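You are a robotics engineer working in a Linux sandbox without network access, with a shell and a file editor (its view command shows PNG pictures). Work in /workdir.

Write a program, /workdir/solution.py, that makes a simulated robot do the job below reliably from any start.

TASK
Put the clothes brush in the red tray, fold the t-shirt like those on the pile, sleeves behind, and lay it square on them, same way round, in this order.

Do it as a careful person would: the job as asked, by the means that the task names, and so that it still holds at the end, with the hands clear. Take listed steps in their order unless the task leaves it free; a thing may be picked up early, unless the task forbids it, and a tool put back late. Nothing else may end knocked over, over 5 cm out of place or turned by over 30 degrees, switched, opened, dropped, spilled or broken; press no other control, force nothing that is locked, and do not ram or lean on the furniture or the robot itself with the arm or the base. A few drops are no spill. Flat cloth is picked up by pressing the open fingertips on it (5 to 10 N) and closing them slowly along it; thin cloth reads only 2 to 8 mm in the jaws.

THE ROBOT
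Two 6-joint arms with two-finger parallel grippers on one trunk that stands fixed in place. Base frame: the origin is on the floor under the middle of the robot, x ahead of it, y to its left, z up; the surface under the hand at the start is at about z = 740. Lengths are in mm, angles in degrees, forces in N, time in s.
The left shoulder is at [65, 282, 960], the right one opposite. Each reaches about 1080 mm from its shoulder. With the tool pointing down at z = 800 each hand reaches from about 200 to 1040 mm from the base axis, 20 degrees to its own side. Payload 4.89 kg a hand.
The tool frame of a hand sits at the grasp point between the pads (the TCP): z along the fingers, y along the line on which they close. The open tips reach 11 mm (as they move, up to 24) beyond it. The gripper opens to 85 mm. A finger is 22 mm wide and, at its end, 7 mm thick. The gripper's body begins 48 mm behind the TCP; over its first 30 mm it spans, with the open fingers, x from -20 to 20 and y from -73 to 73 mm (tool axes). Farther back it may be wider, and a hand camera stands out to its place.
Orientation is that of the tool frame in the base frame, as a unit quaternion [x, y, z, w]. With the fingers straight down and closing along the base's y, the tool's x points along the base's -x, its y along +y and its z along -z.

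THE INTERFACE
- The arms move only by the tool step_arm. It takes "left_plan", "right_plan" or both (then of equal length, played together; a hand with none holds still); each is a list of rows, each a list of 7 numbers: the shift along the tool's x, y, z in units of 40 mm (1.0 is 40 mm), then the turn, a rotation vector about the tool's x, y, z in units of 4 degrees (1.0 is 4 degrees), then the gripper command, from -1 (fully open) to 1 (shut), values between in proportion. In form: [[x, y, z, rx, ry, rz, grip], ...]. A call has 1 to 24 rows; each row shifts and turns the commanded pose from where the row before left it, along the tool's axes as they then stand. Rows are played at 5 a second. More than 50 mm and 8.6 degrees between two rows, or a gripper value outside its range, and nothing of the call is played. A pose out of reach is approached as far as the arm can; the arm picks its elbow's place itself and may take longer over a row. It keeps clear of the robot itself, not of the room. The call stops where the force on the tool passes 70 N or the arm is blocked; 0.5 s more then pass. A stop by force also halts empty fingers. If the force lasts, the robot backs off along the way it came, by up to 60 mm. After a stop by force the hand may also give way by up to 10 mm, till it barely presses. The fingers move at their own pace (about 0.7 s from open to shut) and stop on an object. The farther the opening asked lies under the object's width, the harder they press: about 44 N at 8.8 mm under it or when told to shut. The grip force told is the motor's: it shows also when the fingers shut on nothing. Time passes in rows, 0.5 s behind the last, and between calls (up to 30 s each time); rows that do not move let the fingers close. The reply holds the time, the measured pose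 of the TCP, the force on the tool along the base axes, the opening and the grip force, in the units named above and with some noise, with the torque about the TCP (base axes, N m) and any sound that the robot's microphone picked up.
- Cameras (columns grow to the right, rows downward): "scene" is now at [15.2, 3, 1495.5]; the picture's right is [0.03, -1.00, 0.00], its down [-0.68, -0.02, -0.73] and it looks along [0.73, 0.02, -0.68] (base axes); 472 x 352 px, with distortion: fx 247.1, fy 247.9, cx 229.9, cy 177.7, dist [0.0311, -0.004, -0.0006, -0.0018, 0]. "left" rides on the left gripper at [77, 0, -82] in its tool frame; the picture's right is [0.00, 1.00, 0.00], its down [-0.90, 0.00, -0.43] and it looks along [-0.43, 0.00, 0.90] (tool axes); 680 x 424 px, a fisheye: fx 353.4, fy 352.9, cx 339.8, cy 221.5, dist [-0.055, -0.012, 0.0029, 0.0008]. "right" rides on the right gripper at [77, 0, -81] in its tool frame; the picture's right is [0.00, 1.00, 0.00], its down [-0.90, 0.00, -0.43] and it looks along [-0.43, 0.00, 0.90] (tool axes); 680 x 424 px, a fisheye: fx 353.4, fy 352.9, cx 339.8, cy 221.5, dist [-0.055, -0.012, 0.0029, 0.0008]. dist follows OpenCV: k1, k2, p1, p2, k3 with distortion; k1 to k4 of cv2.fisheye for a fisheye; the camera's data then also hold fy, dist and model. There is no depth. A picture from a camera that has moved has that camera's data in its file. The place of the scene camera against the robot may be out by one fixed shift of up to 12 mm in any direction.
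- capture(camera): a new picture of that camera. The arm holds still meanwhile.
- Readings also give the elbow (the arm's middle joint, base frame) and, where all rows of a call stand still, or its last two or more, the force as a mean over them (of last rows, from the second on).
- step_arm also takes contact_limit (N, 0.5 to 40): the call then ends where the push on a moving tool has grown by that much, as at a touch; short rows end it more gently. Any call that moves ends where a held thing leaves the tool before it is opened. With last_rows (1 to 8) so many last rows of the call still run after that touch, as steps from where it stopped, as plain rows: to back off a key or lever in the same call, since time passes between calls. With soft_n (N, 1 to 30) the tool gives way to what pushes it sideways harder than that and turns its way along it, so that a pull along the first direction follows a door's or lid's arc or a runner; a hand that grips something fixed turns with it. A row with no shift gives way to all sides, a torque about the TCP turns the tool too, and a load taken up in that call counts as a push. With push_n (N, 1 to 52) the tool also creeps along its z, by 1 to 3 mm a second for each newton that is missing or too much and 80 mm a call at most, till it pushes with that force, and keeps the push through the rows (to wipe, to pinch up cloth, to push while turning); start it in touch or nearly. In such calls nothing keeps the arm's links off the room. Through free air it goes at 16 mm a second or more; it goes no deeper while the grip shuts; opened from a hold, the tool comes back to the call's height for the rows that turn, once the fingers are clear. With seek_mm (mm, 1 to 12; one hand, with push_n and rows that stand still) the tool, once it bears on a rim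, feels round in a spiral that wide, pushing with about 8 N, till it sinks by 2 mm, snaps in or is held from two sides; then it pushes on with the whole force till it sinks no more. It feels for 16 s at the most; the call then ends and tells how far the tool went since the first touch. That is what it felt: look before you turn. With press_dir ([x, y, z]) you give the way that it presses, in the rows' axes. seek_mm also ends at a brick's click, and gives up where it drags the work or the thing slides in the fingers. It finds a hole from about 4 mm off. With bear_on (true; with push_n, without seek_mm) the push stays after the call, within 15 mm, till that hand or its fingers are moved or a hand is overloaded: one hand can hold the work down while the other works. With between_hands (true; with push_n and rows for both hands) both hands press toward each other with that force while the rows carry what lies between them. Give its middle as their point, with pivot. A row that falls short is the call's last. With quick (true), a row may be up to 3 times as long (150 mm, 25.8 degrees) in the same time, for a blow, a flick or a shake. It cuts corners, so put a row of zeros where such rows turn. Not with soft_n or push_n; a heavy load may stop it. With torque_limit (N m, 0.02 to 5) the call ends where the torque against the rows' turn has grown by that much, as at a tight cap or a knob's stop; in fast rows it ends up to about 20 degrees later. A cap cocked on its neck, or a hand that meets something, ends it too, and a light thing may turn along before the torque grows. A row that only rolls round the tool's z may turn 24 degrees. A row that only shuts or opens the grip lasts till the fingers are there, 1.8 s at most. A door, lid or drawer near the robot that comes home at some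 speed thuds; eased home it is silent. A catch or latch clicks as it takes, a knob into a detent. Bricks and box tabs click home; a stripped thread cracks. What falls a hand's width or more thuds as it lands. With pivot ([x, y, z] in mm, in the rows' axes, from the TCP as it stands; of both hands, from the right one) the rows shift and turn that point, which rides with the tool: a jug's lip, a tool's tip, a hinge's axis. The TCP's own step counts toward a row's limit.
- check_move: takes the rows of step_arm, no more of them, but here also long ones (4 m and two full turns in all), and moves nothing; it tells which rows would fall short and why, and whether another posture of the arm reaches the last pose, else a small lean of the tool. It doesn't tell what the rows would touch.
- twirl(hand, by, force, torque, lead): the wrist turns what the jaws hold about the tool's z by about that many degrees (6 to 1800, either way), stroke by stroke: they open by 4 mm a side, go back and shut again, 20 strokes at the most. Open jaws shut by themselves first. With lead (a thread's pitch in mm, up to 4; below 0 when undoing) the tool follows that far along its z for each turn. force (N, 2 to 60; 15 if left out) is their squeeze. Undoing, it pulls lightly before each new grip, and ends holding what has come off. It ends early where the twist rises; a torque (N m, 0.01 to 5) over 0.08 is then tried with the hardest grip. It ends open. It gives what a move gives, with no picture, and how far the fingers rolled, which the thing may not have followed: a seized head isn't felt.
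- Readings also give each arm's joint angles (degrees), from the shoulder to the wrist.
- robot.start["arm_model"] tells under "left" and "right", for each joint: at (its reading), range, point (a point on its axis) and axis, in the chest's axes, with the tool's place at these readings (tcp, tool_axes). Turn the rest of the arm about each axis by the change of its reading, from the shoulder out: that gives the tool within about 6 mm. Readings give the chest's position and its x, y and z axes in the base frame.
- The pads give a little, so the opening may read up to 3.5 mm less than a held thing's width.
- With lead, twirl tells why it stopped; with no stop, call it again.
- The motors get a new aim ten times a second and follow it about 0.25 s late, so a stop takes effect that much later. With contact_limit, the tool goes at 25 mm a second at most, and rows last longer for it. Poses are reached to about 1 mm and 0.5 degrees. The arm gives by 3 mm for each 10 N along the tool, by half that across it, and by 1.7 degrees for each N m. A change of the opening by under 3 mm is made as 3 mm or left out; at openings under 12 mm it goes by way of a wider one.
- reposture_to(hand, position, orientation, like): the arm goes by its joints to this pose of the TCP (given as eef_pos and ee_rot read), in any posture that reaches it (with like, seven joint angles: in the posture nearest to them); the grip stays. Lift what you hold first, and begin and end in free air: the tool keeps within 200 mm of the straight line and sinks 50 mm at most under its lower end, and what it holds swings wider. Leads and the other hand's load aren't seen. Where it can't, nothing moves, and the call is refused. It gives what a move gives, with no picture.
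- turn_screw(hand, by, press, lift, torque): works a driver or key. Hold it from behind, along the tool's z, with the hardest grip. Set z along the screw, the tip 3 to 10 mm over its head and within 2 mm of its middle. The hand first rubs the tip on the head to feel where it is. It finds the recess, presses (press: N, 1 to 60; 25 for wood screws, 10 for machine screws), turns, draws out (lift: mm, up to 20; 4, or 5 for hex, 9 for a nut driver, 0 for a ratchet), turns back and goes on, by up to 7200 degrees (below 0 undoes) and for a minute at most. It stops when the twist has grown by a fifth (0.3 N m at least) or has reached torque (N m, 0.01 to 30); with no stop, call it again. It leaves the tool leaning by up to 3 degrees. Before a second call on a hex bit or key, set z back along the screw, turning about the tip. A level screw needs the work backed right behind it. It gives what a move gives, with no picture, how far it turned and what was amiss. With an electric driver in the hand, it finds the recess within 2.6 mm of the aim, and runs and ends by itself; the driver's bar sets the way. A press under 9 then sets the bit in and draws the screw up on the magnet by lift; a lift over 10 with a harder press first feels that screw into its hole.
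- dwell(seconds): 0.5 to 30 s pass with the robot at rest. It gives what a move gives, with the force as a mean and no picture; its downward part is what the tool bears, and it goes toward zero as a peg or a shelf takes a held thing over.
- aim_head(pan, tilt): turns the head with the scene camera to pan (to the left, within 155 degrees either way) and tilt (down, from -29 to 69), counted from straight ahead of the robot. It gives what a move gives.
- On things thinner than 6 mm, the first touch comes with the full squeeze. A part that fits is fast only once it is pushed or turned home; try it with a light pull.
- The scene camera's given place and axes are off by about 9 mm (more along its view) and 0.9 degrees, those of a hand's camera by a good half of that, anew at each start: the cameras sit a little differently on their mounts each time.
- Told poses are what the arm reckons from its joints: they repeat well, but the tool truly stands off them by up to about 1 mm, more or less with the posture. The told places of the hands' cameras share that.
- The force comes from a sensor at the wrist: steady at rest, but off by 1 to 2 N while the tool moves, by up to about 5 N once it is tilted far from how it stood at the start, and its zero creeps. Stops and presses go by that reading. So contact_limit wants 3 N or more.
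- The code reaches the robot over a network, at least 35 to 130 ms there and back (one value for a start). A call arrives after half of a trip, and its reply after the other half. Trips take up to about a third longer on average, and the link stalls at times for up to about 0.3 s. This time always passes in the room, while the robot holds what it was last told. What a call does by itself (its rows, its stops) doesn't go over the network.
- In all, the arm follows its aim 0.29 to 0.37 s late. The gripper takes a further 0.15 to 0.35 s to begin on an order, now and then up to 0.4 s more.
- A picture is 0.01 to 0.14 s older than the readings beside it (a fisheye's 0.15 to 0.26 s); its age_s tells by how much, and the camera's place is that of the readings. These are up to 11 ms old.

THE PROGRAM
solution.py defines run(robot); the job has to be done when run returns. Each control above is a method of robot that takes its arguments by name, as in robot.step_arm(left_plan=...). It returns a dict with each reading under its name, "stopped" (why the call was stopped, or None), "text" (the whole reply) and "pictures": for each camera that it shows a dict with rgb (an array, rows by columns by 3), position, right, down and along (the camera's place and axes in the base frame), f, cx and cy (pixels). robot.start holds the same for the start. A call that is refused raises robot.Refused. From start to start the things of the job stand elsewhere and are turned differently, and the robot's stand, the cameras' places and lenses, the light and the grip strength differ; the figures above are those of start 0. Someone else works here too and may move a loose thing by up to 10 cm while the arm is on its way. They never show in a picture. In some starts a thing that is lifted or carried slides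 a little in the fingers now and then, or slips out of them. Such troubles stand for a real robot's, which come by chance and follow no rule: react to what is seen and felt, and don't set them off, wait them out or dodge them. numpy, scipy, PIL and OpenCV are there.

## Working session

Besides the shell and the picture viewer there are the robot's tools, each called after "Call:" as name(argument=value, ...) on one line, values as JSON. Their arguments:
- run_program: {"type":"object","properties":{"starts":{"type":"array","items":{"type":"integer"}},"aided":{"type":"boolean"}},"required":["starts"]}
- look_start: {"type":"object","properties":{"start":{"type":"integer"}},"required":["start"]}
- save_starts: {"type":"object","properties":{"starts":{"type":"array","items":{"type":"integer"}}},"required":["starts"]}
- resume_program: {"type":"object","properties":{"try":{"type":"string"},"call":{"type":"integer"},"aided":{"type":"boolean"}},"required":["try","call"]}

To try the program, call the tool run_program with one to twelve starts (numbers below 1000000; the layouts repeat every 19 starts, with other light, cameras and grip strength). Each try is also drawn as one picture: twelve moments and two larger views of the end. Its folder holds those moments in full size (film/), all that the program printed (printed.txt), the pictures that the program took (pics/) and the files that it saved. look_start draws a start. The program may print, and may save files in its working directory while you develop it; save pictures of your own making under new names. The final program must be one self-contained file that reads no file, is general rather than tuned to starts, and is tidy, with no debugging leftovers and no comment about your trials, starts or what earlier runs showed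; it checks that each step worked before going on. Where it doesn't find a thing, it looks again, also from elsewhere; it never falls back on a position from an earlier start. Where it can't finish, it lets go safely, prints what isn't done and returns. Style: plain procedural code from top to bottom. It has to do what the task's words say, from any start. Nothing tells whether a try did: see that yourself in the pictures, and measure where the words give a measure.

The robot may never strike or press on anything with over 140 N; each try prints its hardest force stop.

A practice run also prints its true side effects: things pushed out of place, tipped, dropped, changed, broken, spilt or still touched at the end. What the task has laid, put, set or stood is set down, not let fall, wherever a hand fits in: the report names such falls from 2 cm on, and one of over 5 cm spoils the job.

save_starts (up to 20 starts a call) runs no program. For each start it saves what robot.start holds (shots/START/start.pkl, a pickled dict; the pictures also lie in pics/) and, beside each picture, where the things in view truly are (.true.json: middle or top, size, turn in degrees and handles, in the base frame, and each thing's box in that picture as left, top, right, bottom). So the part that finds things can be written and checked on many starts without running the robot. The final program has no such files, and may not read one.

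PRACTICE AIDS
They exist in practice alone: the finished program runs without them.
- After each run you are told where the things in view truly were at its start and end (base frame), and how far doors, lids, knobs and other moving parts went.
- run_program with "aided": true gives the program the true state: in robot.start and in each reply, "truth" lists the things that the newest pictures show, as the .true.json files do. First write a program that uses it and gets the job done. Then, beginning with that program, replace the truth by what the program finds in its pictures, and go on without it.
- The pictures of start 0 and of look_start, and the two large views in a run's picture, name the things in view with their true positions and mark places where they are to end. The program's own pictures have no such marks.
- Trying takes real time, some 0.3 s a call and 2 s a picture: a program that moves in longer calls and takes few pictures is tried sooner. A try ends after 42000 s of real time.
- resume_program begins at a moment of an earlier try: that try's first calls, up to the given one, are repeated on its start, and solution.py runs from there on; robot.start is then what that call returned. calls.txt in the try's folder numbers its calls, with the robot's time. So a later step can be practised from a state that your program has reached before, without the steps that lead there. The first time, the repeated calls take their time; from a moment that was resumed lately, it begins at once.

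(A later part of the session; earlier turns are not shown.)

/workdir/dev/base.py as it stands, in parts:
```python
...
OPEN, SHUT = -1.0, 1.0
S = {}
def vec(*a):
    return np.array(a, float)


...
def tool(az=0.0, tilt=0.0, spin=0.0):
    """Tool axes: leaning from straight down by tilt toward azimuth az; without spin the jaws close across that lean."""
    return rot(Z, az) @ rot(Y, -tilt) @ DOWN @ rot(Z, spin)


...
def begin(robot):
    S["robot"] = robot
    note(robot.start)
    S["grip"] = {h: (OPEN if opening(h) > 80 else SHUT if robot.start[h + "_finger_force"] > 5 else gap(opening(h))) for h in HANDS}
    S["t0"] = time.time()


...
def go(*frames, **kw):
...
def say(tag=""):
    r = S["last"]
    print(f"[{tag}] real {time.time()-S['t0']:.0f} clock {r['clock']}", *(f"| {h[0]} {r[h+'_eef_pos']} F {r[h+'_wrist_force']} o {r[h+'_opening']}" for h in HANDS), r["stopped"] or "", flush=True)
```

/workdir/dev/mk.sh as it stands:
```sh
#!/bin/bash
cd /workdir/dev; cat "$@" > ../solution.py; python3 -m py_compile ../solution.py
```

Call:
run_program(starts=[1,2,3,4,5,6,8,9,12,13,16,18], aided=true)

```text
start 1: the program ran to its end; ended at 7 s after 8 calls; force stops 0; side effects: none; picture: runs/004_start1/film.png
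truly, at the start (base frame, mm): clothes brush middle [908.0, -324.0, 795.0], turned -82.0 degrees; tee caddy top [840.0, 417.0, 744.0], turned -109.0 degrees; teal t-shirt middle [847.0, -29.0, 784.0], its own corners (two of the hem, then the upper outer ends) [[855.0, -122.0, 743.0], [829.0, -18.0, 742.0], [972.0, -109.0, 752.0], [788.0, -97.0, 741.0]], the middle of its top edge [879.0, 81.0, 744.0], 12% lying open; red tray middle [840.0, 417.0, 757.0], turned -109.0 degrees
truly, at the end (base frame, mm): clothes brush middle [908.0, -324.0, 795.0], turned -82.0 degrees; tee caddy top [840.0, 417.0, 744.0], turned -109.0 degrees; teal t-shirt middle [847.0, -29.0, 784.0], its own corners (two of the hem, then the upper outer ends) [[855.0, -122.0, 743.0], [829.0, -18.0, 742.0], [972.0, -109.0, 752.0], [788.0, -97.0, 741.0]], the middle of its top edge [879.0, 81.0, 744.0], 12% lying open; folded teal t-shirt middle [917.0, -342.0, 769.0], turned -96.0 degrees; folded teal t-shirt middle [912.0, -336.0, 750.0], turned -99.0 degrees
wall 1798774938.282971
   rows 5 quick True took 1.9 miss {'l': 1.0, 'r': 0.4} 
[survey] real 1 clock 1.9 | l [639.3, 430.7, 1179.7] F [0.4, -0.6, -0.3] o 85.2 | r [699.6, -370.0, 1230.2] F [-0.5, 0.7, 0.3] o 85.2 
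   rows 5 quick True took 3.1 miss {'l': 2.3, 'r': 0.5} 
[survey] real 6 clock 6.2 | l [699.9, 101.2, 1152.0] F [0.2, 0.1, -0.2] o 85.2 | r [860.2, -369.9, 1029.6] F [-1.2, 0.2, 0.0] o 85.2 
[{'name': 'clothes brush', 'centre': [908.0, -324.0, 795.0], 'size': [40.0, 120.0, 32.0], 'yaw': -82.0, 'tilt': 0, 'foot_top_z': [779.0, 811.0]}, {'name': 'tee caddy', 'top': [840.0, 417.0, 744.0], 'size': [92.0, 162.0], 'yaw': -109.0}, {'name': 'teal t-shirt', 'centre': [847.0, -29.0, 784.0], 'corners': [[777.0, -119.0, 743.0], [992.0, -94.0, 747.0], [919.0, 80.0, 750.0], [772.0, 35.0, 801.0]], 'top_z': 884.0, 'own_corners': [[855.0, -122.0, 743.0], [829.0, -18.0, 742.0], [972.0, -109.0, 752.0], [788.0, -97.0, 741.0]], 'lies_open': 0.12, 'neck': [879.0, 81.0, 744.0]}, {'name': 'folded teal t-shirt', 'centre': [917.0, -342.0, 769.0], 'size': [286.0, 372.0, 20.0], 'yaw': -96.0, 'tilt': 0, 'foot_top_z': [760.0, 779.0]}, {'name': 'folded teal t-shirt', 'centre': [912.0, -336.0, 750.0], 'size': [286.0, 372.0, 20.0], 'yaw': -99.0, 'tilt': 0, 'foot_top_z': [740.0, 760.0]}]
wall 1798774945.6567578

start 2: the program ran to its end; ended at 6 s after 8 calls; force stops 0; side effects: none; picture: runs/004_start2/film.png
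truly, at the start (base frame, mm): clothes brush middle [912.0, -307.0, 795.0], turned -80.0 degrees; tee caddy top [822.0, 452.0, 744.0], turned -73.0 degrees; teal t-shirt middle [893.0, -12.0, 784.0], its own corners (two of the hem, then the upper outer ends) [[885.0, 82.0, 743.0], [911.0, -23.0, 742.0], [767.0, 68.0, 752.0], [952.0, 57.0, 741.0]], the middle of its top edge [861.0, -121.0, 744.0], 12% lying open; folded teal t-shirt middle [922.0, -326.0, 769.0], turned -94.0 degrees; folded teal t-shirt middle [916.0, -320.0, 750.0], turned -97.0 degrees; red tray middle [822.0, 452.0, 757.0], turned -73.0 degrees
truly, at the end (base frame, mm): clothes brush middle [912.0, -307.0, 795.0], turned -80.0 degrees; tee caddy top [822.0, 452.0, 744.0], turned -73.0 degrees; teal t-shirt middle [893.0, -12.0, 784.0], its own corners (two of the hem, then the upper outer ends) [[885.0, 82.0, 743.0], [911.0, -23.0, 742.0], [767.0, 68.0, 752.0], [952.0, 57.0, 741.0]], the middle of its top edge [861.0, -121.0, 744.0], 12% lying open; folded teal t-shirt middle [922.0, -326.0, 769.0], turned -94.0 degrees; folded teal t-shirt middle [916.0, -320.0, 750.0], turned -97.0 degrees
wall 1798774922.5176926
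   rows 4 quick True took 1.7 miss {'l': 0.8, 'r': 0.6} 
[survey] real 1 clock 1.7 | l [639.4, 430.3, 1180.4] F [0.7, 0.2, 0.7] o 85.1 | r [700.6, -370.2, 1230.1] F [-0.2, -0.2, -0.8] o 85.1 
   rows 5 quick True took 3.1 miss {'l': 1.8, 'r': 0.9} 
[survey] real 6 clock 6.0 | l [700.6, 101.6, 1149.5] F [-0.5, 0.5, 0.3] o 85.1 | r [860.0, -370.5, 1030.8] F [-0.2, -0.1, -0.1] o 85.1 
[{'name': 'clothes brush', 'centre': [912.0, -307.0, 795.0], 'size': [40.0, 120.0, 32.0], 'yaw': -80.0, 'tilt': 0, 'foot_top_z': [779.0, 811.0]}, {'name': 'tee caddy', 'top': [822.0, 452.0, 744.0], 'size': [92.0, 162.0], 'yaw': -73.0}, {'name': 'teal t-shirt', 'centre': [893.0, -12.0, 784.0], 'corners': [[821.0, -121.0, 750.0], [968.0, -76.0, 802.0], [963.0, 78.0, 743.0], [748.0, 54.0, 747.0]], 'top_z': 884.0, 'own_corners': [[885.0, 82.0, 743.0], [911.0, -23.0, 742.0], [767.0, 68.0, 752.0], [952.0, 57.0, 741.0]], 'lies_open': 0.12, 'neck': [861.0, -121.0, 744.0]}, {'name': 'folded teal t-shirt', 'centre': [922.0, -326.0, 769.0], 'size': [286.0, 372.0, 20.0], 'yaw': -94.0, 'tilt': 0, 'foot_top_z': [760.0, 779.0]}, {'name': 'folded teal t-shirt', 'centre': [916.0, -320.0, 750.0], 'size': [286.0, 372.0, 20.0], 'yaw': -97.0, 'tilt': 0, 'foot_top_z': [740.0, 760.0]}]
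wall 1798774930.4641926

start 3: the program ran to its end; ended at 6 s after 8 calls; force stops 0; side effects: none; picture: runs/004_start3/film.png
truly, at the start (base frame, mm): clothes brush middle [892.0, -370.0, 795.0], turned -89.0 degrees; tee caddy top [839.0, 438.0, 744.0], turned -101.0 degrees; teal t-shirt middle [893.0, -12.0, 784.0], its own corners (two of the hem, then the upper outer ends) [[885.0, 82.0, 743.0], [911.0, -23.0, 742.0], [767.0, 68.0, 752.0], [952.0, 57.0, 741.0]], the middle of its top edge [861.0, -121.0, 744.0], 12% lying open; folded teal t-shirt middle [899.0, -389.0, 769.0], turned -102.0 degrees; folded teal t-shirt middle [894.0, -382.0, 750.0], turned -105.0 degrees
truly, at the end (base frame, mm): clothes brush middle [892.0, -370.0, 795.0], turned -89.0 degrees; tee caddy top [839.0, 438.0, 744.0], turned -101.0 degrees; teal t-shirt middle [893.0, -12.0, 784.0], its own corners (two of the hem, then the upper outer ends) [[885.0, 82.0, 743.0], [911.0, -23.0, 742.0], [767.0, 68.0, 752.0], [952.0, 57.0, 741.0]], the middle of its top edge [861.0, -121.0, 744.0], 12% lying open; folded teal t-shirt middle [899.0, -389.0, 769.0], turned -102.0 degrees; folded teal t-shirt middle [894.0, -382.0, 750.0], turned -105.0 degrees
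wall 1798774922.4970903
   rows 6 quick True took 2.0 miss {'l': 1.2, 'r': 0.8} 
[survey] real 1 clock 2.0 | l [638.9, 430.2, 1179.5] F [-1.2, -0.3, -0.2] o 85.1 | r [700.1, -369.5, 1229.4] F [-0.1, -0.2, -0.4] o 85.1 
   rows 5 quick True took 2.9 miss {'l': 0.9, 'r': 1.9} 
[survey] real 6 clock 6.0 | l [699.6, 100.8, 1150.0] F [-0.9, 0.3, 0.2] o 85.1 | r [860.0, -369.2, 1031.7] F [-0.6, 0.2, 0.6] o 85.1 
[{'name': 'clothes brush', 'centre': [892.0, -370.0, 795.0], 'size': [40.0, 120.0, 32.0], 'yaw': -89.0, 'tilt': 0, 'foot_top_z': [779.0, 811.0]}, {'name': 'tee caddy', 'top': [839.0, 438.0, 744.0], 'size': [92.0, 162.0], 'yaw': -101.0}, {'name': 'teal t-shirt', 'centre': [893.0, -12.0, 784.0], 'corners': [[821.0, -121.0, 750.0], [968.0, -76.0, 802.0], [963.0, 78.0, 743.0], [748.0, 54.0, 747.0]], 'top_z': 884.0, 'own_corners': [[885.0, 82.0, 743.0], [911.0, -23.0, 742.0], [767.0, 68.0, 752.0], [952.0, 57.0, 741.0]], 'lies_open': 0.12, 'neck': [861.0, -121.0, 744.0]}, {'name': 'folded teal t-shirt', 'centre': [899.0, -389.0, 769.0], 'size': [286.0, 372.0, 20.0], 'yaw': -102.0, 'tilt': 0, 'foot_top_z': [760.0, 779.0]}, {'name': 'folded teal t-shirt', 'centre': [894.0, -382.0, 750.0], 'size': [286.0, 372.0, 20.0], 'yaw': -105.0, 'tilt': 0, 'foot_top_z': [740.0, 760.0]}]
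wall 1798774930.4048383

start 4: the program ran to its end; ended at 8 s after 8 calls; force stops 0; side effects: none; picture: runs/004_start4/film.png
truly, at the start (base frame, mm): clothes brush middle [821.0, -383.0, 795.0], turned -78.0 degrees; tee caddy top [802.0, 452.0, 744.0], turned -86.0 degrees; teal t-shirt middle [847.0, -28.0, 784.0], its own corners (two of the hem, then the upper outer ends) [[855.0, -122.0, 743.0], [829.0, -18.0, 742.0], [973.0, -109.0, 752.0], [788.0, -97.0, 741.0]], the middle of its top edge [879.0, 81.0, 744.0], 12% lying open; red tray middle [802.0, 452.0, 757.0], turned -86.0 degrees; face cloth middle [638.0, -802.0, 743.0], its own corners [[740.0, -680.0, 744.0], [524.0, -698.0, 743.0], [540.0, -917.0, 743.0], [757.0, -900.0, 743.0]], 100% lying open; brush cap middle [520.0, -960.0, 779.0], turned -180.0 degrees; brush cap middle [465.0, -990.0, 779.0], turned -180.0 degrees; settled polish bottle middle [520.0, -960.0, 765.0], turned 180.0 degrees
truly, at the end (base frame, mm): clothes brush middle [821.0, -383.0, 795.0], turned -78.0 degrees; tee caddy top [802.0, 452.0, 744.0], turned -86.0 degrees; teal t-shirt middle [847.0, -28.0, 784.0], its own corners (two of the hem, then the upper outer ends) [[855.0, -122.0, 743.0], [829.0, -18.0, 742.0], [973.0, -109.0, 752.0], [788.0, -97.0, 741.0]], the middle of its top edge [879.0, 81.0, 744.0], 12% lying open; folded teal t-shirt middle [832.0, -401.0, 769.0], turned -92.0 degrees; folded teal t-shirt middle [826.0, -395.0, 750.0], turned -95.0 degrees
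wall 1798774922.421664
   rows 7 quick True took 3.0 miss {'l': 1.1, 'r': 0.2} 
[survey] real 2 clock 3.0 | l [640.1, 428.9, 1179.7] F [0.4, -0.3, -0.7] o 85.3 | r [699.9, -369.9, 1230.1] F [0.2, -1.3, 0.1] o 85.3 
   rows 5 quick True took 3.1 miss {'l': 2.6, 'r': 0.8} 
[survey] real 7 clock 7.2 | l [700.4, 102.5, 1149.6] F [-0.7, -0.4, -0.4] o 85.3 | r [860.1, -369.8, 1030.8] F [0.7, -0.2, -0.4] o 85.3 
[{'name': 'clothes brush', 'centre': [821.0, -383.0, 795.0], 'size': [40.0, 120.0, 32.0], 'yaw': -78.0, 'tilt': 0, 'foot_top_z': [779.0, 811.0]}, {'name': 'tee caddy', 'top': [802.0, 452.0, 744.0], 'size': [92.0, 162.0], 'yaw': -86.0}, {'name': 'teal t-shirt', 'centre': [847.0, -28.0, 784.0], 'corners': [[777.0, -118.0, 743.0], [992.0, -94.0, 747.0], [919.0, 80.0, 750.0], [772.0, 35.0, 801.0]], 'top_z': 884.0, 'own_corners': [[855.0, -122.0, 743.0], [829.0, -18.0, 742.0], [973.0, -109.0, 752.0], [788.0, -97.0, 741.0]], 'lies_open': 0.12, 'neck': [879.0, 81.0, 744.0]}, {'name': 'folded teal t-shirt', 'centre': [832.0, -401.0, 769.0], 'size': [286.0, 372.0, 20.0], 'yaw': -92.0, 'tilt': 0, 'foot_top_z': [760.0, 779.0]}, {'name': 'folded teal t-shirt', 'centre': [826.0, -395.0, 750.0], 'size': [286.0, 372.0, 20.0], 'yaw': -95.0, 'tilt': 0, 'foot_top_z': [740.0, 760.0]}]
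wall 1798774930.973982

start 5: the program ran to its end; ended at 7 s after 8 calls; force stops 0; side effects: none; picture: runs/004_start5/film.png
truly, at the start (base frame, mm): clothes brush middle [922.0, -325.0, 795.0], turned -57.0 degrees; tee caddy top [836.0, 445.0, 744.0], turned -97.0 degrees; teal t-shirt middle [847.0, -29.0, 784.0], its own corners (two of the hem, then the upper outer ends) [[855.0, -122.0, 743.0], [829.0, -18.0, 742.0], [972.0, -109.0, 752.0], [788.0, -97.0, 741.0]], the middle of its top edge [879.0, 81.0, 744.0], 12% lying open
truly, at the end (base frame, mm): clothes brush middle [922.0, -325.0, 795.0], turned -57.0 degrees; tee caddy top [836.0, 445.0, 744.0], turned -97.0 degrees; teal t-shirt middle [847.0, -29.0, 784.0], its own corners (two of the hem, then the upper outer ends) [[855.0, -122.0, 743.0], [829.0, -18.0, 742.0], [972.0, -109.0, 752.0], [788.0, -97.0, 741.0]], the middle of its top edge [879.0, 81.0, 744.0], 12% lying open; folded teal t-shirt middle [938.0, -338.0, 769.0], turned -71.0 degrees; folded teal t-shirt middle [930.0, -334.0, 750.0], turned -74.0 degrees
wall 1798774921.7135053
   rows 5 quick True took 1.8 miss {'l': 1.3, 'r': 0.4} 
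[survey] real 1 clock 1.8 | l [638.9, 430.7, 1180.0] F [0.1, -0.6, 0.0] o 85.1 | r [700.3, -369.8, 1230.1] F [-0.4, -0.3, -0.8] o 85.1 
   rows 5 quick True took 3.3 miss {'l': 1.9, 'r': 1.5} 
[survey] real 6 clock 6.3 | l [701.5, 101.0, 1150.5] F [-0.2, 0.0, 0.1] o 85.1 | r [860.6, -368.7, 1030.4] F [-0.1, -0.4, 0.2] o 85.1 
[{'name': 'clothes brush', 'centre': [922.0, -325.0, 795.0], 'size': [40.0, 120.0, 32.0], 'yaw': -57.0, 'tilt': 0, 'foot_top_z': [779.0, 811.0]}, {'name': 'tee caddy', 'top': [836.0, 445.0, 744.0], 'size': [92.0, 162.0], 'yaw': -97.0}, {'name': 'teal t-shirt', 'centre': [847.0, -29.0, 784.0], 'corners': [[777.0, -119.0, 743.0], [992.0, -94.0, 747.0], [919.0, 80.0, 750.0], [772.0, 35.0, 801.0]], 'top_z': 884.0, 'own_corners': [[855.0, -122.0, 743.0], [829.0, -18.0, 742.0], [972.0, -109.0, 752.0], [788.0, -97.0, 741.0]], 'lies_open': 0.12, 'neck': [879.0, 81.0, 744.0]}, {'name': 'folded teal t-shirt', 'centre': [938.0, -338.0, 769.0], 'size': [286.0, 372.0, 20.0], 'yaw': -71.0, 'tilt': 0, 'foot_top_z': [760.0, 779.0]}, {'name': 'folded teal t-shirt', 'centre': [930.0, -334.0, 750.0], 'size': [286.0, 372.0, 20.0], 'yaw': -74.0, 'tilt': 0, 'foot_top_z': [740.0, 760.0]}]
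wall 1798774929.5699797

start 6: the program ran to its end; ended at 6 s after 8 calls; force stops 0; side effects: none; picture: runs/004_start6/film.png
truly, at the start (base frame, mm): clothes brush middle [927.0, -321.0, 795.0], turned -88.0 degrees; tee caddy top [797.0, 445.0, 744.0], turned -85.0 degrees; teal t-shirt middle [893.0, -12.0, 784.0], its own corners (two of the hem, then the upper outer ends) [[885.0, 82.0, 743.0], [911.0, -22.0, 742.0], [767.0, 69.0, 752.0], [952.0, 57.0, 741.0]], the middle of its top edge [861.0, -121.0, 744.0], 12% lying open; red tray middle [797.0, 445.0, 757.0], turned -85.0 degrees; folded teal t-shirt middle [934.0, -341.0, 769.0], turned -102.0 degrees; folded teal t-shirt middle [929.0, -334.0, 750.0], turned -105.0 degrees
truly, at the end (base frame, mm): clothes brush middle [927.0, -321.0, 795.0], turned -88.0 degrees; tee caddy top [797.0, 445.0, 744.0], turned -85.0 degrees; teal t-shirt middle [893.0, -12.0, 784.0], its own corners (two of the hem, then the upper outer ends) [[885.0, 82.0, 743.0], [911.0, -22.0, 742.0], [767.0, 69.0, 752.0], [952.0, 57.0, 741.0]], the middle of its top edge [861.0, -121.0, 744.0], 12% lying open; folded teal t-shirt middle [934.0, -341.0, 769.0], turned -102.0 degrees; folded teal t-shirt middle [929.0, -334.0, 750.0], turned -105.0 degrees
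wall 1798774920.5104134
   rows 4 quick True took 2.3 miss {'l': 1.3, 'r': 0.6} 
[survey] real 1 clock 2.3 | l [640.7, 428.9, 1179.7] F [-0.1, 0.2, 0.2] o 85.2 | r [699.8, -370.4, 1230.4] F [-0.9, 0.2, 0.2] o 85.2 
   rows 5 quick True took 2.7 miss {'l': 2.6, 'r': 0.6} 
[survey] real 5 clock 6.1 | l [700.7, 102.4, 1150.6] F [0.2, -0.5, 0.1] o 85.2 | r [860.6, -370.0, 1030.0] F [0.2, 0.1, 0.6] o 85.2 
[{'name': 'clothes brush', 'centre': [927.0, -321.0, 795.0], 'size': [40.0, 120.0, 32.0], 'yaw': -88.0, 'tilt': 0, 'foot_top_z': [779.0, 811.0]}, {'name': 'tee caddy', 'top': [797.0, 445.0, 744.0], 'size': [92.0, 162.0], 'yaw': -85.0}, {'name': 'teal t-shirt', 'centre': [893.0, -12.0, 784.0], 'corners': [[821.0, -120.0, 750.0], [968.0, -75.0, 802.0], [963.0, 78.0, 743.0], [748.0, 54.0, 747.0]], 'top_z': 884.0, 'own_corners': [[885.0, 82.0, 743.0], [911.0, -22.0, 742.0], [767.0, 69.0, 752.0], [952.0, 57.0, 741.0]], 'lies_open': 0.12, 'neck': [861.0, -121.0, 744.0]}, {'name': 'folded teal t-shirt', 'centre': [934.0, -341.0, 769.0], 'size': [286.0, 372.0, 20.0], 'yaw': -102.0, 'tilt': 0, 'foot_top_z': [760.0, 779.0]}, {'name': 'folded teal t-shirt', 'centre': [929.0, -334.0, 750.0], 'size': [286.0, 372.0, 20.0], 'yaw': -105.0, 'tilt': 0, 'foot_top_z': [740.0, 760.0]}]
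wall 1798774927.740086

start 8: the program ran to its end; ended at 7 s after 8 calls; force stops 0; side effects: none; picture: runs/004_start8/film.png
truly, at the start (base frame, mm): clothes brush middle [851.0, -322.0, 795.0], turned -75.0 degrees; tee caddy top [790.0, 441.0, 744.0], turned -114.0 degrees; teal t-shirt middle [893.0, -12.0, 784.0], its own corners (two of the hem, then the upper outer ends) [[885.0, 82.0, 743.0], [911.0, -22.0, 742.0], [767.0, 69.0, 752.0], [952.0, 57.0, 741.0]], the middle of its top edge [861.0, -121.0, 744.0], 12% lying open; face cloth middle [638.0, -802.0, 743.0], its own corners [[740.0, -680.0, 744.0], [524.0, -698.0, 743.0], [540.0, -917.0, 743.0], [757.0, -900.0, 743.0]], 100% lying open; brush cap middle [520.0, -960.0, 779.0], turned -180.0 degrees; brush cap middle [465.0, -990.0, 779.0], turned -180.0 degrees; settled polish bottle middle [520.0, -960.0, 765.0], turned 180.0 degrees; settled polish bottle middle [465.0, -990.0, 765.0], turned 180.0 degrees
truly, at the end (base frame, mm): clothes brush middle [851.0, -322.0, 795.0], turned -75.0 degrees; tee caddy top [790.0, 441.0, 744.0], turned -114.0 degrees; teal t-shirt middle [893.0, -12.0, 784.0], its own corners (two of the hem, then the upper outer ends) [[885.0, 82.0, 743.0], [911.0, -22.0, 742.0], [767.0, 69.0, 752.0], [952.0, 57.0, 741.0]], the middle of its top edge [861.0, -121.0, 744.0], 12% lying open; folded teal t-shirt middle [862.0, -339.0, 769.0], turned -89.0 degrees; folded teal t-shirt middle [856.0, -334.0, 750.0], turned -91.0 degrees
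wall 1798774940.6288097
   rows 7 quick True took 3.1 miss {'l': 0.7, 'r': 0.8} 
[survey] real 2 clock 3.1 | l [639.8, 429.4, 1180.2] F [0.0, 0.1, -0.2] o 85.1 | r [699.8, -370.7, 1229.7] F [0.0, -0.2, 0.2] o 85.1 
   rows 5 quick True took 2.8 miss {'l': 2.4, 'r': 1.5} 
[survey] real 7 clock 7.1 | l [700.6, 102.1, 1151.0] F [0.1, 0.1, 0.0] o 85.1 | r [859.4, -368.6, 1030.0] F [0.0, 0.1, 0.1] o 85.1 
[{'name': 'clothes brush', 'centre': [851.0, -322.0, 795.0], 'size': [40.0, 120.0, 32.0], 'yaw': -75.0, 'tilt': 0, 'foot_top_z': [779.0, 811.0]}, {'name': 'tee caddy', 'top': [790.0, 441.0, 744.0], 'size': [92.0, 162.0], 'yaw': -114.0}, {'name': 'teal t-shirt', 'centre': [893.0, -12.0, 784.0], 'corners': [[821.0, -120.0, 750.0], [968.0, -75.0, 802.0], [963.0, 78.0, 743.0], [748.0, 54.0, 747.0]], 'top_z': 884.0, 'own_corners': [[885.0, 82.0, 743.0], [911.0, -22.0, 742.0], [767.0, 69.0, 752.0], [952.0, 57.0, 741.0]], 'lies_open': 0.12, 'neck': [861.0, -121.0, 744.0]}, {'name': 'folded teal t-shirt', 'centre': [862.0, -339.0, 769.0], 'size': [286.0, 372.0, 20.0], 'yaw': -89.0, 'tilt': 0, 'foot_top_z': [760.0, 779.0]}, {'name': 'folded teal t-shirt', 'centre': [856.0, -334.0, 750.0], 'size': [286.0, 372.0, 20.0], 'yaw': -91.0, 'tilt': 0, 'foot_top_z': [740.0, 760.0]}]
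wall 1798774949.1206615

start 9: the program ran to its end; ended at 7 s after 8 calls; force stops 0; side effects: none; picture: runs/004_start9/film.png
truly, at the start (base frame, mm): clothes brush middle [847.0, -338.0, 795.0], turned -83.0 degrees; tee caddy top [781.0, 449.0, 744.0], turned -94.0 degrees; teal t-shirt middle [893.0, -12.0, 784.0], its own corners (two of the hem, then the upper outer ends) [[885.0, 82.0, 743.0], [911.0, -23.0, 742.0], [767.0, 68.0, 752.0], [952.0, 57.0, 741.0]], the middle of its top edge [861.0, -121.0, 744.0], 12% lying open; folded teal t-shirt middle [856.0, -357.0, 769.0], turned -97.0 degrees
truly, at the end (base frame, mm): clothes brush middle [847.0, -338.0, 795.0], turned -83.0 degrees; tee caddy top [781.0, 449.0, 744.0], turned -94.0 degrees; teal t-shirt middle [893.0, -12.0, 784.0], its own corners (two of the hem, then the upper outer ends) [[885.0, 82.0, 743.0], [911.0, -23.0, 742.0], [767.0, 68.0, 752.0], [952.0, 57.0, 741.0]], the middle of its top edge [861.0, -121.0, 744.0], 12% lying open; folded teal t-shirt middle [856.0, -357.0, 769.0], turned -97.0 degrees; folded teal t-shirt middle [850.0, -350.0, 750.0], turned -99.0 degrees
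wall 1798774922.6088684
   rows 5 quick True took 2.6 miss {'l': 0.8, 'r': 0.8} 
[survey] real 2 clock 2.6 | l [640.6, 429.7, 1180.4] F [0.5, 0.1, 0.5] o 85.2 | r [700.0, -369.2, 1230.1] F [-0.4, 0.4, -0.3] o 85.2 
   rows 5 quick True took 2.8 miss {'l': 2.0, 'r': 0.9} 
[survey] real 7 clock 6.5 | l [700.9, 101.5, 1151.0] F [0.5, 0.0, 0.3] o 85.2 | r [859.8, -369.4, 1030.7] F [0.2, -0.2, 0.0] o 85.2 
[{'name': 'clothes brush', 'centre': [847.0, -338.0, 795.0], 'size': [40.0, 120.0, 32.0], 'yaw': -83.0, 'tilt': 0, 'foot_top_z': [779.0, 811.0]}, {'name': 'tee caddy', 'top': [781.0, 449.0, 744.0], 'size': [92.0, 162.0], 'yaw': -94.0}, {'name': 'teal t-shirt', 'centre': [893.0, -12.0, 784.0], 'corners': [[821.0, -121.0, 750.0], [968.0, -76.0, 802.0], [963.0, 78.0, 743.0], [748.0, 54.0, 747.0]], 'top_z': 884.0, 'own_corners': [[885.0, 82.0, 743.0], [911.0, -23.0, 742.0], [767.0, 68.0, 752.0], [952.0, 57.0, 741.0]], 'lies_open': 0.12, 'neck': [861.0, -121.0, 744.0]}, {'name': 'folded teal t-shirt', 'centre': [856.0, -357.0, 769.0], 'size': [286.0, 372.0, 20.0], 'yaw': -97.0, 'tilt': 0, 'foot_top_z': [760.0, 779.0]}, {'name': 'folded teal t-shirt', 'centre': [850.0, -350.0, 750.0], 'size': [286.0, 372.0, 20.0], 'yaw': -99.0, 'tilt': 0, 'foot_top_z': [740.0, 760.0]}]
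wall 1798774930.8989952

start 12: the program ran to its end; ended at 7 s after 8 calls; force stops 0; side effects: none; picture: runs/004_start12/film.png
truly, at the start (base frame, mm): clothes brush middle [909.0, -356.0, 795.0], turned -61.0 degrees; tee caddy top [786.0, 422.0, 744.0], turned -99.0 degrees; teal t-shirt middle [893.0, -12.0, 784.0], its own corners (two of the hem, then the upper outer ends) [[885.0, 82.0, 743.0], [911.0, -23.0, 742.0], [767.0, 68.0, 752.0], [952.0, 57.0, 741.0]], the middle of its top edge [861.0, -121.0, 744.0], 12% lying open; face cloth middle [638.0, -803.0, 743.0], its own corners [[740.0, -681.0, 744.0], [523.0, -698.0, 743.0], [539.0, -917.0, 743.0], [756.0, -900.0, 743.0]], 100% lying open; brush cap middle [520.0, -960.0, 779.0], turned 180.0 degrees; brush cap middle [465.0, -990.0, 779.0], turned 180.0 degrees; settled polish bottle middle [520.0, -960.0, 765.0], turned 180.0 degrees; settled polish bottle middle [465.0, -990.0, 765.0], turned 180.0 degrees; red tray middle [786.0, 422.0, 757.0], turned -99.0 degrees
truly, at the end (base frame, mm): clothes brush middle [909.0, -356.0, 795.0], turned -61.0 degrees; tee caddy top [786.0, 422.0, 744.0], turned -99.0 degrees; teal t-shirt middle [893.0, -12.0, 784.0], its own corners (two of the hem, then the upper outer ends) [[885.0, 82.0, 743.0], [911.0, -23.0, 742.0], [767.0, 68.0, 752.0], [952.0, 57.0, 741.0]], the middle of its top edge [861.0, -121.0, 744.0], 12% lying open; folded teal t-shirt middle [925.0, -370.0, 769.0], turned -75.0 degrees; folded teal t-shirt middle [917.0, -366.0, 750.0], turned -77.0 degrees
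wall 1798774940.087286
   rows 7 quick True took 3.1 miss {'l': 1.3, 'r': 0.8} 
[survey] real 2 clock 3.1 | l [639.2, 429.0, 1180.4] F [-0.2, -0.2, 0.0] o 85.2 | r [700.2, -369.4, 1229.5] F [-0.8, -0.8, 0.0] o 85.2 
   rows 5 quick True took 2.8 miss {'l': 2.8, 'r': 0.5} 
[survey] real 6 clock 7.0 | l [700.5, 101.2, 1152.5] F [0.0, -0.1, -0.1] o 85.2 | r [859.8, -369.6, 1029.9] F [-0.1, -0.1, 1.0] o 85.2 
[{'name': 'clothes brush', 'centre': [909.0, -356.0, 795.0], 'size': [40.0, 120.0, 32.0], 'yaw': -61.0, 'tilt': 0, 'foot_top_z': [779.0, 811.0]}, {'name': 'tee caddy', 'top': [786.0, 422.0, 744.0], 'size': [92.0, 162.0], 'yaw': -99.0}, {'name': 'teal t-shirt', 'centre': [893.0, -12.0, 784.0], 'corners': [[821.0, -121.0, 750.0], [968.0, -76.0, 802.0], [963.0, 78.0, 743.0], [748.0, 54.0, 747.0]], 'top_z': 884.0, 'own_corners': [[885.0, 82.0, 743.0], [911.0, -23.0, 742.0], [767.0, 68.0, 752.0], [952.0, 57.0, 741.0]], 'lies_open': 0.12, 'neck': [861.0, -121.0, 744.0]}, {'name': 'folded teal t-shirt', 'centre': [925.0, -370.0, 769.0], 'size': [286.0, 372.0, 20.0], 'yaw': -75.0, 'tilt': 0, 'foot_top_z': [760.0, 779.0]}, {'name': 'folded teal t-shirt', 'centre': [917.0, -366.0, 750.0], 'size': [286.0, 372.0, 20.0], 'yaw': -77.0, 'tilt': 0, 'foot_top_z': [740.0, 760.0]}]
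wall 1798774947.982173

start 13: the program ran to its end; ended at 5 s after 8 calls; force stops 0; side effects: none; picture: runs/004_start13/film.png
truly, at the start (base frame, mm): clothes brush middle [856.0, -364.0, 795.0], turned -66.0 degrees; tee caddy top [831.0, 427.0, 744.0], turned -107.0 degrees; teal t-shirt middle [893.0, -12.0, 784.0], its own corners (two of the hem, then the upper outer ends) [[885.0, 82.0, 743.0], [911.0, -22.0, 742.0], [767.0, 69.0, 752.0], [952.0, 57.0, 741.0]], the middle of its top edge [861.0, -121.0, 744.0], 12% lying open; folded teal t-shirt middle [870.0, -379.0, 769.0], turned -80.0 degrees; folded teal t-shirt middle [863.0, -375.0, 750.0], turned -83.0 degrees; red tray middle [831.0, 427.0, 757.0], turned -107.0 degrees
truly, at the end (base frame, mm): clothes brush middle [856.0, -364.0, 795.0], turned -66.0 degrees; tee caddy top [831.0, 427.0, 744.0], turned -107.0 degrees; teal t-shirt middle [893.0, -12.0, 784.0], its own corners (two of the hem, then the upper outer ends) [[885.0, 82.0, 743.0], [911.0, -22.0, 742.0], [767.0, 69.0, 752.0], [952.0, 57.0, 741.0]], the middle of its top edge [861.0, -121.0, 744.0], 12% lying open; folded teal t-shirt middle [870.0, -379.0, 769.0], turned -80.0 degrees; folded teal t-shirt middle [863.0, -375.0, 750.0], turned -83.0 degrees
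wall 1798774938.4455366
   rows 4 quick True took 1.5 miss {'l': 0.4, 'r': 0.7} 
[survey] real 1 clock 1.5 | l [640.1, 429.8, 1180.3] F [0.3, -0.5, -0.3] o 85.1 | r [699.8, -370.6, 1230.3] F [-0.1, -0.9, -0.4] o 85.1 
   rows 5 quick True took 2.7 miss {'l': 1.1, 'r': 1.7} 
[survey] real 5 clock 5.3 | l [700.3, 99.2, 1149.3] F [0.2, -0.5, -0.2] o 85.1 | r [860.2, -369.0, 1031.3] F [-1.2, 0.3, -0.6] o 85.1 
[{'name': 'clothes brush', 'centre': [856.0, -364.0, 795.0], 'size': [40.0, 120.0, 32.0], 'yaw': -66.0, 'tilt': 0, 'foot_top_z': [779.0, 811.0]}, {'name': 'tee caddy', 'top': [831.0, 427.0, 744.0], 'size': [92.0, 162.0], 'yaw': -107.0}, {'name': 'teal t-shirt', 'centre': [893.0, -12.0, 784.0], 'corners': [[821.0, -120.0, 750.0], [968.0, -75.0, 802.0], [963.0, 78.0, 743.0], [748.0, 54.0, 747.0]], 'top_z': 884.0, 'own_corners': [[885.0, 82.0, 743.0], [911.0, -22.0, 742.0], [767.0, 69.0, 752.0], [952.0, 57.0, 741.0]], 'lies_open': 0.12, 'neck': [861.0, -121.0, 744.0]}, {'name': 'folded teal t-shirt', 'centre': [870.0, -379.0, 769.0], 'size': [286.0, 372.0, 20.0], 'yaw': -80.0, 'tilt': 0, 'foot_top_z': [760.0, 779.0]}, {'name': 'folded teal t-shirt', 'centre': [863.0, -375.0, 750.0], 'size': [286.0, 372.0, 20.0], 'yaw': -83.0, 'tilt': 0, 'foot_top_z': [740.0, 760.0]}]
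wall 1798774945.140487

start 16: the program ran to its end; ended at 6 s after 8 calls; force stops 0; side effects: none; picture: runs/004_start16/film.png
truly, at the start (base frame, mm): clothes brush middle [931.0, -347.0, 795.0], turned -63.0 degrees; tee caddy top [815.0, 425.0, 744.0], turned -76.0 degrees; teal t-shirt middle [847.0, -29.0, 784.0], its own corners (two of the hem, then the upper outer ends) [[855.0, -122.0, 743.0], [829.0, -18.0, 742.0], [972.0, -109.0, 752.0], [788.0, -97.0, 741.0]], the middle of its top edge [879.0, 81.0, 744.0], 12% lying open; red tray middle [815.0, 425.0, 757.0], turned -76.0 degrees; folded teal t-shirt middle [946.0, -362.0, 769.0], turned -77.0 degrees; folded teal t-shirt middle [939.0, -358.0, 750.0], turned -80.0 degrees
truly, at the end (base frame, mm): clothes brush middle [931.0, -347.0, 795.0], turned -63.0 degrees; tee caddy top [815.0, 425.0, 744.0], turned -76.0 degrees; teal t-shirt middle [847.0, -29.0, 784.0], its own corners (two of the hem, then the upper outer ends) [[855.0, -122.0, 743.0], [829.0, -18.0, 742.0], [972.0, -109.0, 752.0], [788.0, -97.0, 741.0]], the middle of its top edge [879.0, 81.0, 744.0], 12% lying open; folded teal t-shirt middle [946.0, -362.0, 769.0], turned -77.0 degrees; folded teal t-shirt middle [939.0, -358.0, 750.0], turned -80.0 degrees
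wall 1798774939.3943748
   rows 5 quick True took 1.7 miss {'l': 0.9, 'r': 0.7} 
[survey] real 1 clock 1.7 | l [640.0, 430.8, 1179.7] F [-0.2, -0.4, -0.3] o 85.1 | r [700.4, -369.5, 1229.8] F [0.0, 0.4, 0.0] o 85.1 
   rows 5 quick True took 2.3 miss {'l': 1.6, 'r': 0.6} 
[survey] real 5 clock 5.2 | l [701.0, 99.7, 1148.8] F [0.3, 0.2, -0.9] o 85.1 | r [859.6, -369.9, 1029.6] F [0.3, 0.1, 0.4] o 85.1 
[{'name': 'clothes brush', 'centre': [931.0, -347.0, 795.0], 'size': [40.0, 120.0, 32.0], 'yaw': -63.0, 'tilt': 0, 'foot_top_z': [779.0, 811.0]}, {'name': 'tee caddy', 'top': [815.0, 425.0, 744.0], 'size': [92.0, 162.0], 'yaw': -76.0}, {'name': 'teal t-shirt', 'centre': [847.0, -29.0, 784.0], 'corners': [[777.0, -119.0, 743.0], [992.0, -94.0, 747.0], [919.0, 80.0, 750.0], [772.0, 35.0, 801.0]], 'top_z': 884.0, 'own_corners': [[855.0, -122.0, 743.0], [829.0, -18.0, 742.0], [972.0, -109.0, 752.0], [788.0, -97.0, 741.0]], 'lies_open': 0.12, 'neck': [879.0, 81.0, 744.0]}, {'name': 'folded teal t-shirt', 'centre': [946.0, -362.0, 769.0], 'size': [286.0, 372.0, 20.0], 'yaw': -77.0, 'tilt': 0, 'foot_top_z': [760.0, 779.0]}, {'name': 'folded teal t-shirt', 'centre': [939.0, -358.0, 750.0], 'size': [286.0, 372.0, 20.0], 'yaw': -80.0, 'tilt': 0, 'foot_top_z': [740.0, 760.0]}]
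wall 1798774946.149308

start 18: the program ran to its end; ended at 7 s after 8 calls; force stops 0; side effects: none; picture: runs/004_start18/film.png
truly, at the start (base frame, mm): clothes brush middle [851.0, -396.0, 795.0], turned -85.0 degrees; tee caddy top [785.0, 425.0, 744.0], turned -116.0 degrees; teal t-shirt middle [893.0, -12.0, 784.0], its own corners (two of the hem, then the upper outer ends) [[885.0, 82.0, 743.0], [911.0, -23.0, 742.0], [767.0, 68.0, 752.0], [952.0, 57.0, 741.0]], the middle of its top edge [861.0, -121.0, 744.0], 12% lying open; red tray middle [785.0, 425.0, 757.0], turned -116.0 degrees; face cloth middle [638.0, -803.0, 743.0], its own corners [[740.0, -681.0, 744.0], [523.0, -698.0, 743.0], [539.0, -917.0, 743.0], [756.0, -900.0, 743.0]], 100% lying open; brush cap middle [520.0, -960.0, 779.0], turned 180.0 degrees; brush cap middle [465.0, -990.0, 779.0], turned 180.0 degrees; settled polish bottle middle [520.0, -960.0, 765.0], turned 180.0 degrees; settled polish bottle middle [465.0, -990.0, 765.0], turned 180.0 degrees
truly, at the end (base frame, mm): clothes brush middle [851.0, -396.0, 795.0], turned -85.0 degrees; tee caddy top [785.0, 425.0, 744.0], turned -116.0 degrees; teal t-shirt middle [893.0, -12.0, 784.0], its own corners (two of the hem, then the upper outer ends) [[885.0, 82.0, 743.0], [911.0, -23.0, 742.0], [767.0, 68.0, 752.0], [952.0, 57.0, 741.0]], the middle of its top edge [861.0, -121.0, 744.0], 12% lying open; folded teal t-shirt middle [860.0, -415.0, 769.0], turned -99.0 degrees; folded teal t-shirt middle [855.0, -408.0, 750.0], turned -101.0 degrees
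wall 1798774940.7789326
   rows 7 quick True took 3.1 miss {'l': 0.3, 'r': 0.5} 
[survey] real 2 clock 3.1 | l [640.1, 429.8, 1180.2] F [-0.7, 0.0, -0.5] o 85.3 | r [700.2, -369.6, 1229.8] F [-0.6, 0.7, -0.3] o 85.3 
   rows 5 quick True took 2.9 miss {'l': 2.0, 'r': 0.4} 
[survey] real 6 clock 7.0 | l [700.5, 100.1, 1151.9] F [-0.9, -0.2, -1.0] o 85.3 | r [859.8, -370.3, 1029.9] F [0.1, 0.6, -0.1] o 85.3 
[{'name': 'clothes brush', 'centre': [851.0, -396.0, 795.0], 'size': [40.0, 120.0, 32.0], 'yaw': -85.0, 'tilt': 0, 'foot_top_z': [779.0, 811.0]}, {'name': 'tee caddy', 'top': [785.0, 425.0, 744.0], 'size': [92.0, 162.0], 'yaw': -116.0}, {'name': 'teal t-shirt', 'centre': [893.0, -12.0, 784.0], 'corners': [[821.0, -121.0, 750.0], [968.0, -76.0, 802.0], [963.0, 78.0, 743.0], [748.0, 54.0, 747.0]], 'top_z': 884.0, 'own_corners': [[885.0, 82.0, 743.0], [911.0, -23.0, 742.0], [767.0, 68.0, 752.0], [952.0, 57.0, 741.0]], 'lies_open': 0.12, 'neck': [861.0, -121.0, 744.0]}, {'name': 'folded teal t-shirt', 'centre': [860.0, -415.0, 769.0], 'size': [286.0, 372.0, 20.0], 'yaw': -99.0, 'tilt': 0, 'foot_top_z': [760.0, 779.0]}, {'name': 'folded teal t-shirt', 'centre': [855.0, -408.0, 750.0], 'size': [286.0, 372.0, 20.0], 'yaw': -101.0, 'tilt': 0, 'foot_top_z': [740.0, 760.0]}]
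wall 1798774948.9653144
```

```bash
cd /workdir/runs; for d in $(ls -d * | tail -12); do echo $d $(grep wall $d/printed.txt); done; cat $(ls -d * | tail -1)/printed.txt | cut -c1-200
```

```text
004_start1 wall 1798774938.282971 wall 1798774945.6567578
004_start12 wall 1798774940.087286 wall 1798774947.982173
004_start13 wall 1798774938.4455366 wall 1798774945.140487
004_start16 wall 1798774939.3943748 wall 1798774946.149308
004_start18 wall 1798774940.7789326 wall 1798774948.9653144
004_start2 wall 1798774922.5176926 wall 1798774930.4641926
004_start3 wall 1798774922.4970903 wall 1798774930.4048383
004_start4 wall 1798774922.421664 wall 1798774930.973982
004_start5 wall 1798774921.7135053 wall 1798774929.5699797
004_start6 wall 1798774920.5104134 wall 1798774927.740086
004_start8 wall 1798774940.6288097 wall 1798774949.1206615
004_start9 wall 1798774922.6088684 wall 1798774930.8989952
wall 1798774922.6088684
   rows 5 quick True took 2.6 miss {'l': 0.8, 'r': 0.8} 
[survey] real 2 clock 2.6 | l [640.6, 429.7, 1180.4] F [0.5, 0.1, 0.5] o 85.2 | r [700.0, -369.2, 1230.1] F [-0.4, 0.4, -0.3] o 85.2 
   rows 5 quick True took 2.8 miss {'l': 2.0, 'r': 0.9} 
[survey] real 7 clock 6.5 | l [700.9, 101.5, 1151.0] F [0.5, 0.0, 0.3] o 85.2 | r [859.8, -369.4, 1030.7] F [0.2, -0.2, 0.0] o 85.2 
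[{'name': 'clothes brush', 'centre': [847.0, -338.0, 795.0], 'size': [40.0, 120.0, 32.0], 'yaw': -83.0, 'tilt': 0, 'foot_top_z': [779.0, 811.0]}, {'name': 'tee caddy', 'top': [781.0, 449.0, 744.0], 's
wall 1798774930.8989952
```

```bash
cd /workdir/dev && cat >> base.py <<'EOF'


def print(*a, **k):
    with open("log.txt", "a") as f:
        f.write(" ".join(str(x) for x in a) + "\n")
EOF
cat > e3.py <<'EOF'


def run(robot):
    begin(robot)
    T = tool(0, 45)
    def t(tag, **f):
        j0 = np.array(S["last"]["left_joint angles"])
        go(f)
        print(tag, f.get("rows"), "dj", np.round(np.array(S["last"]["left_joint angles"]) - j0))
    go({"left": (vec(500, 400, 1200), T), "right": (vec(600, -500, 1200), T)})
    for n in (3, 4, 6, 10):
        t("x+", left=(vec(940, 400, 1200),), rows=n)
        t("x-", left=(vec(500, 400, 1200),), rows=n)
    t("", left=(vec(750, 500, 1200),))
    for n in (3, 6, 10):
        t("y-", left=(vec(750, 60, 1200),), rows=n)
        t("y+", left=(vec(750, 500, 1200),), rows=n)
    for n in (3, 6, 10):
        t("z+", left=(vec(750, 500, 1640),), rows=n)
        t("z-", left=(vec(750, 500, 1200),), rows=n)
    for n in (2, 4):
        t("tilt", left=(None, tool(0, 95)), rows=n)
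        t("tilt", left=(None, T), rows=n)
    t("one", left=(vec(890, 500, 1200),), rows=1)
    t("one", left=(vec(750, 500, 1200),), rows=1)
    t("zero", left=(vec(750, 500, 1200),), rows=1)
    t("zero", left=(vec(750, 500, 1200),), rows=3)
    t("shut", left=(None, None, SHUT), rows=1)
    t("open", left=(None, None, OPEN), rows=1)
    t("shut", left=(None, None, SHUT), rows=4, slow_grip=True)
    t("open", left=(None, None, OPEN), rows=4, slow_grip=True)
    t("shut moving", left=(vec(750, 500, 1210), None, SHUT), rows=4, slow_grip=True); say()
    go({"left": (vec(890, 500, 1200),), "rows": 1}, {"left": (vec(750, 500, 1200),), "rows": 1}, {"left": (vec(890, 500, 1200),), "rows": 1}, {"left": (vec(750, 500, 1200),), "rows": 1})
    go({"left": (vec(890, 500, 1200),), "rows": 2}, {"left": (vec(610, 500, 1200),), "rows": 2}, {"left": (vec(890, 500, 1200),), "rows": 2}, {"left": (vec(750, 500, 1200),), "rows": 2})
    print(S["last"]["text"])
    print(robot.check_move(left_plan=[[0, 0, 20, 0, 0, 0, 1]]))
EOF
./mk.sh base.py cam.py e3.py
```

```text
(no output)
```

Call:
run_program(starts=[1])

```text
start 1: the program ran to its end; ended at 82 s after 38 calls; force stops 0; side effects: none; picture: runs/005_start1/film.png
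truly, at the start (base frame, mm): clothes brush middle [908.0, -324.0, 795.0], turned -82.0 degrees; tee caddy top [840.0, 417.0, 744.0], turned -109.0 degrees; teal t-shirt middle [847.0, -29.0, 784.0], its own corners (two of the hem, then the upper outer ends) [[855.0, -122.0, 743.0], [829.0, -18.0, 742.0], [972.0, -109.0, 752.0], [788.0, -97.0, 741.0]], the middle of its top edge [879.0, 81.0, 744.0], 12% lying open; red tray middle [840.0, 417.0, 757.0], turned -109.0 degrees
truly, at the end (base frame, mm): clothes brush middle [908.0, -324.0, 795.0], turned -82.0 degrees; tee caddy top [840.0, 417.0, 744.0], turned -109.0 degrees; teal t-shirt middle [847.0, -29.0, 784.0], its own corners (two of the hem, then the upper outer ends) [[855.0, -122.0, 743.0], [829.0, -18.0, 742.0], [972.0, -109.0, 752.0], [788.0, -97.0, 741.0]], the middle of its top edge [879.0, 81.0, 744.0], 12% lying open
```

```bash
cd /workdir/runs; cat $(ls -d * | tail -1)/log.txt | cut -c1-600 | grep -v "^right_\|^chest"
```

```text
   rows 4 quick True took 1.8 miss {'l': 1.0, 'r': 0.9} 
   rows 3 quick True took 1.6 miss {'l': 3.2} 
x+ 3 dj [ 16.  67.   0. -66.   3.  12.  12.]
   rows 3 quick True took 1.4 miss {'l': 2.5} 
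x- 3 dj [-16. -67.   0.  67.  -1. -12. -12.]
   rows 4 quick True took 1.6 miss {'l': 5.3} 
x+ 4 dj [ 16.  67.   0. -67.   1.  12.  12.]
   rows 4 quick True took 1.7 miss {'l': 4.4} 
x- 4 dj [-16. -66.   0.  66.  -2. -11. -12.]
   rows 6 quick True took 2.9 miss {'l': 1.6} 
x+ 6 dj [ 16.  66.   0. -67.   2.  11.  12.]
   rows 6 quick True took 2.0 miss {'l': 0.8} 
x- 6 dj [-16. -66.   0.  66.  -2. -11. -12.]
   rows 10 quick False took 3.0 miss {'l': 4.4} 
x+ 10 dj [ 16.  66.   0. -66.   3.  11.  12.]
   rows 10 quick False took 3.6 miss {'l': 1.5} 
x- 10 dj [-16. -66.   0.  66.  -3. -11. -12.]
   rows 3 quick True took 2.3 miss {'l': 0.9} 
 None dj [  2.  40.   0. -30.  10.   1.   1.]
   rows 3 quick True took 2.3 miss {'l': 2.5} 
y- 3 dj [ 46.  15.   0. -18.  -3.  32.  33.]
   rows 3 quick True took 2.3 miss {'l': 3.1} 
y+ 3 dj [-46. -15.   0.  19.   4. -32. -33.]
   rows 6 quick True took 3.0 miss {'l': 3.5} 
y- 6 dj [ 46.  15.   0. -19.  -4.  32.  33.]
   rows 6 quick True took 2.9 miss {'l': 3.8} 
y+ 6 dj [-46. -15.   0.  19.   4. -32. -33.]
   rows 10 quick False took 3.7 miss {'l': 2.2} 
y- 10 dj [ 46.  15.   0. -19.  -4.  32.  33.]
   rows 10 quick False took 3.6 miss {'l': 1.8} 
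y+ 10 dj [-46. -15.   0.  19.   4. -32. -33.]
   out of reach: left -78
   rows 3 quick True took 2.4 miss {'l': 91.0} 
z+ 3 dj [ -0.  24.   0. -93. -68.  -0.  -0.]
   rows 3 quick True took 2.3 miss {'l': 1.3} 
z- 3 dj [ -0. -25.   0.  93.  69.  -0.   0.]
   out of reach: left -77
   rows 6 quick True took 3.0 miss {'l': 90.4} 
z+ 6 dj [ -0.  25.   0. -93. -69.   0.   0.]
   rows 6 quick True took 2.3 miss {'l': 0.8} 
z- 6 dj [  0. -24.   0.  93.  69.   0.   0.]
   out of reach: left -77
   rows 10 quick False took 2.8 miss {'l': 89.4} 
z+ 10 dj [ -0.  25.   0. -94. -69.  -0.  -0.]
   rows 10 quick False took 2.9 miss {'l': 1.6} 
z- 10 dj [  0. -25.   0.  94.  69.   0.   0.]
   rows 2 quick True took 1.4 miss {'l': 0.7} 
tilt 2 dj [ -4.  16.   0.  16.  84. -10.  19.]
   rows 2 quick True took 1.4 miss {'l': 0.6} 
tilt 2 dj [  3. -16.   0. -16. -84.  10. -20.]
   rows 4 quick True took 1.6 miss {'l': 0.6} 
tilt 4 dj [ -4.  16.   0.  16.  84. -10.  19.]
   rows 4 quick True took 1.6 miss {'l': 0.5} 
tilt 4 dj [  3. -16.   0. -16. -84.  10. -19.]
   rows 1 quick True took 1.1 miss {'l': 1.4} 
one 1 dj [  5.  20.   0. -25.  -5.   4.   4.]
   rows 1 quick True took 1.2 miss {'l': 0.8} 
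one 1 dj [ -5. -20.   0.  26.   5.  -4.  -4.]
   rows 1 quick False took 1.0 miss {'l': 0.9} 
zero 1 dj [ 0.  0.  0. -0.  0. -0.  0.]
   rows 3 quick False took 1.4 miss {'l': 0.9} 
zero 3 dj [ 0. -0.  0.  0.  0.  0.  0.]
   rows 1 quick False took 2.0 miss {'l': 0.1} 
shut 1 dj [0. 0. 0. 0. 0. 0. 0.]
   rows 1 quick False took 1.9 miss {'l': 0.0} 
open 1 dj [0. 0. 0. 0. 0. 0. 0.]
   rows 4 quick False took 3.0 miss {'l': 0.0} 
shut 4 dj [0. 0. 0. 0. 0. 0. 0.]
   rows 4 quick False took 2.6 miss {'l': 0.0} 
open 4 dj [0. 0. 0. 0. 0. 0. 0.]
   rows 4 quick False took 1.6 miss {'l': 0.4} 
shut moving 4 dj [ 0. -0.  0. -1. -2.  0.  0.]
[] real 45 clock 77.2 | l [750.1, 500.3, 1210.3] F [1.6, -0.5, -0.4] o 0.0 | r [599.8, -499.9, 1200.2] F [0.9, 0.9, 0.0] o 85.2 
   rows 4 quick True took 1.6 miss {'l': 1.8} 
   rows 8 quick True took 2.5 miss {'l': 2.3} 
clock: 81.3
left_eef_pos: [750.4, 497.8, 1200.3]
left_ee_rot: [0.001, 0.922, 0.0, 0.388]
left_wrist_force: [2.6, -0.8, -0.2]
left_ft_torque: [0.06, 0.19, 0.12]
left_opening: 0.0
left_finger_force: 19.3
left_joint angles: [-23.4, 6.7, 0.0, 95.2, 145.1, 73.4, -17.0]
left_elbow: [107.9, 433.0, 1382.0]
left joints allow a turn about the tool's z of: [150.0, -190.0]
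head pan, tilt: [3.1, 42.5]
{'stopped': None, 'text': 'left hand would fall short: row 1 (row 1: joint 3 at its end (1 is at the shoulder); short by 271.0 mm and 0.0 degrees; no clear posture reaches the last pose from here)', 'left hand would fall short': 'row 1 (row 1: joint 3 at its end (1 is at the shoulder); short by 271.0 mm and 0.0 degrees; no clear posture reaches the last pose from here)', 'pictures': {}}
```

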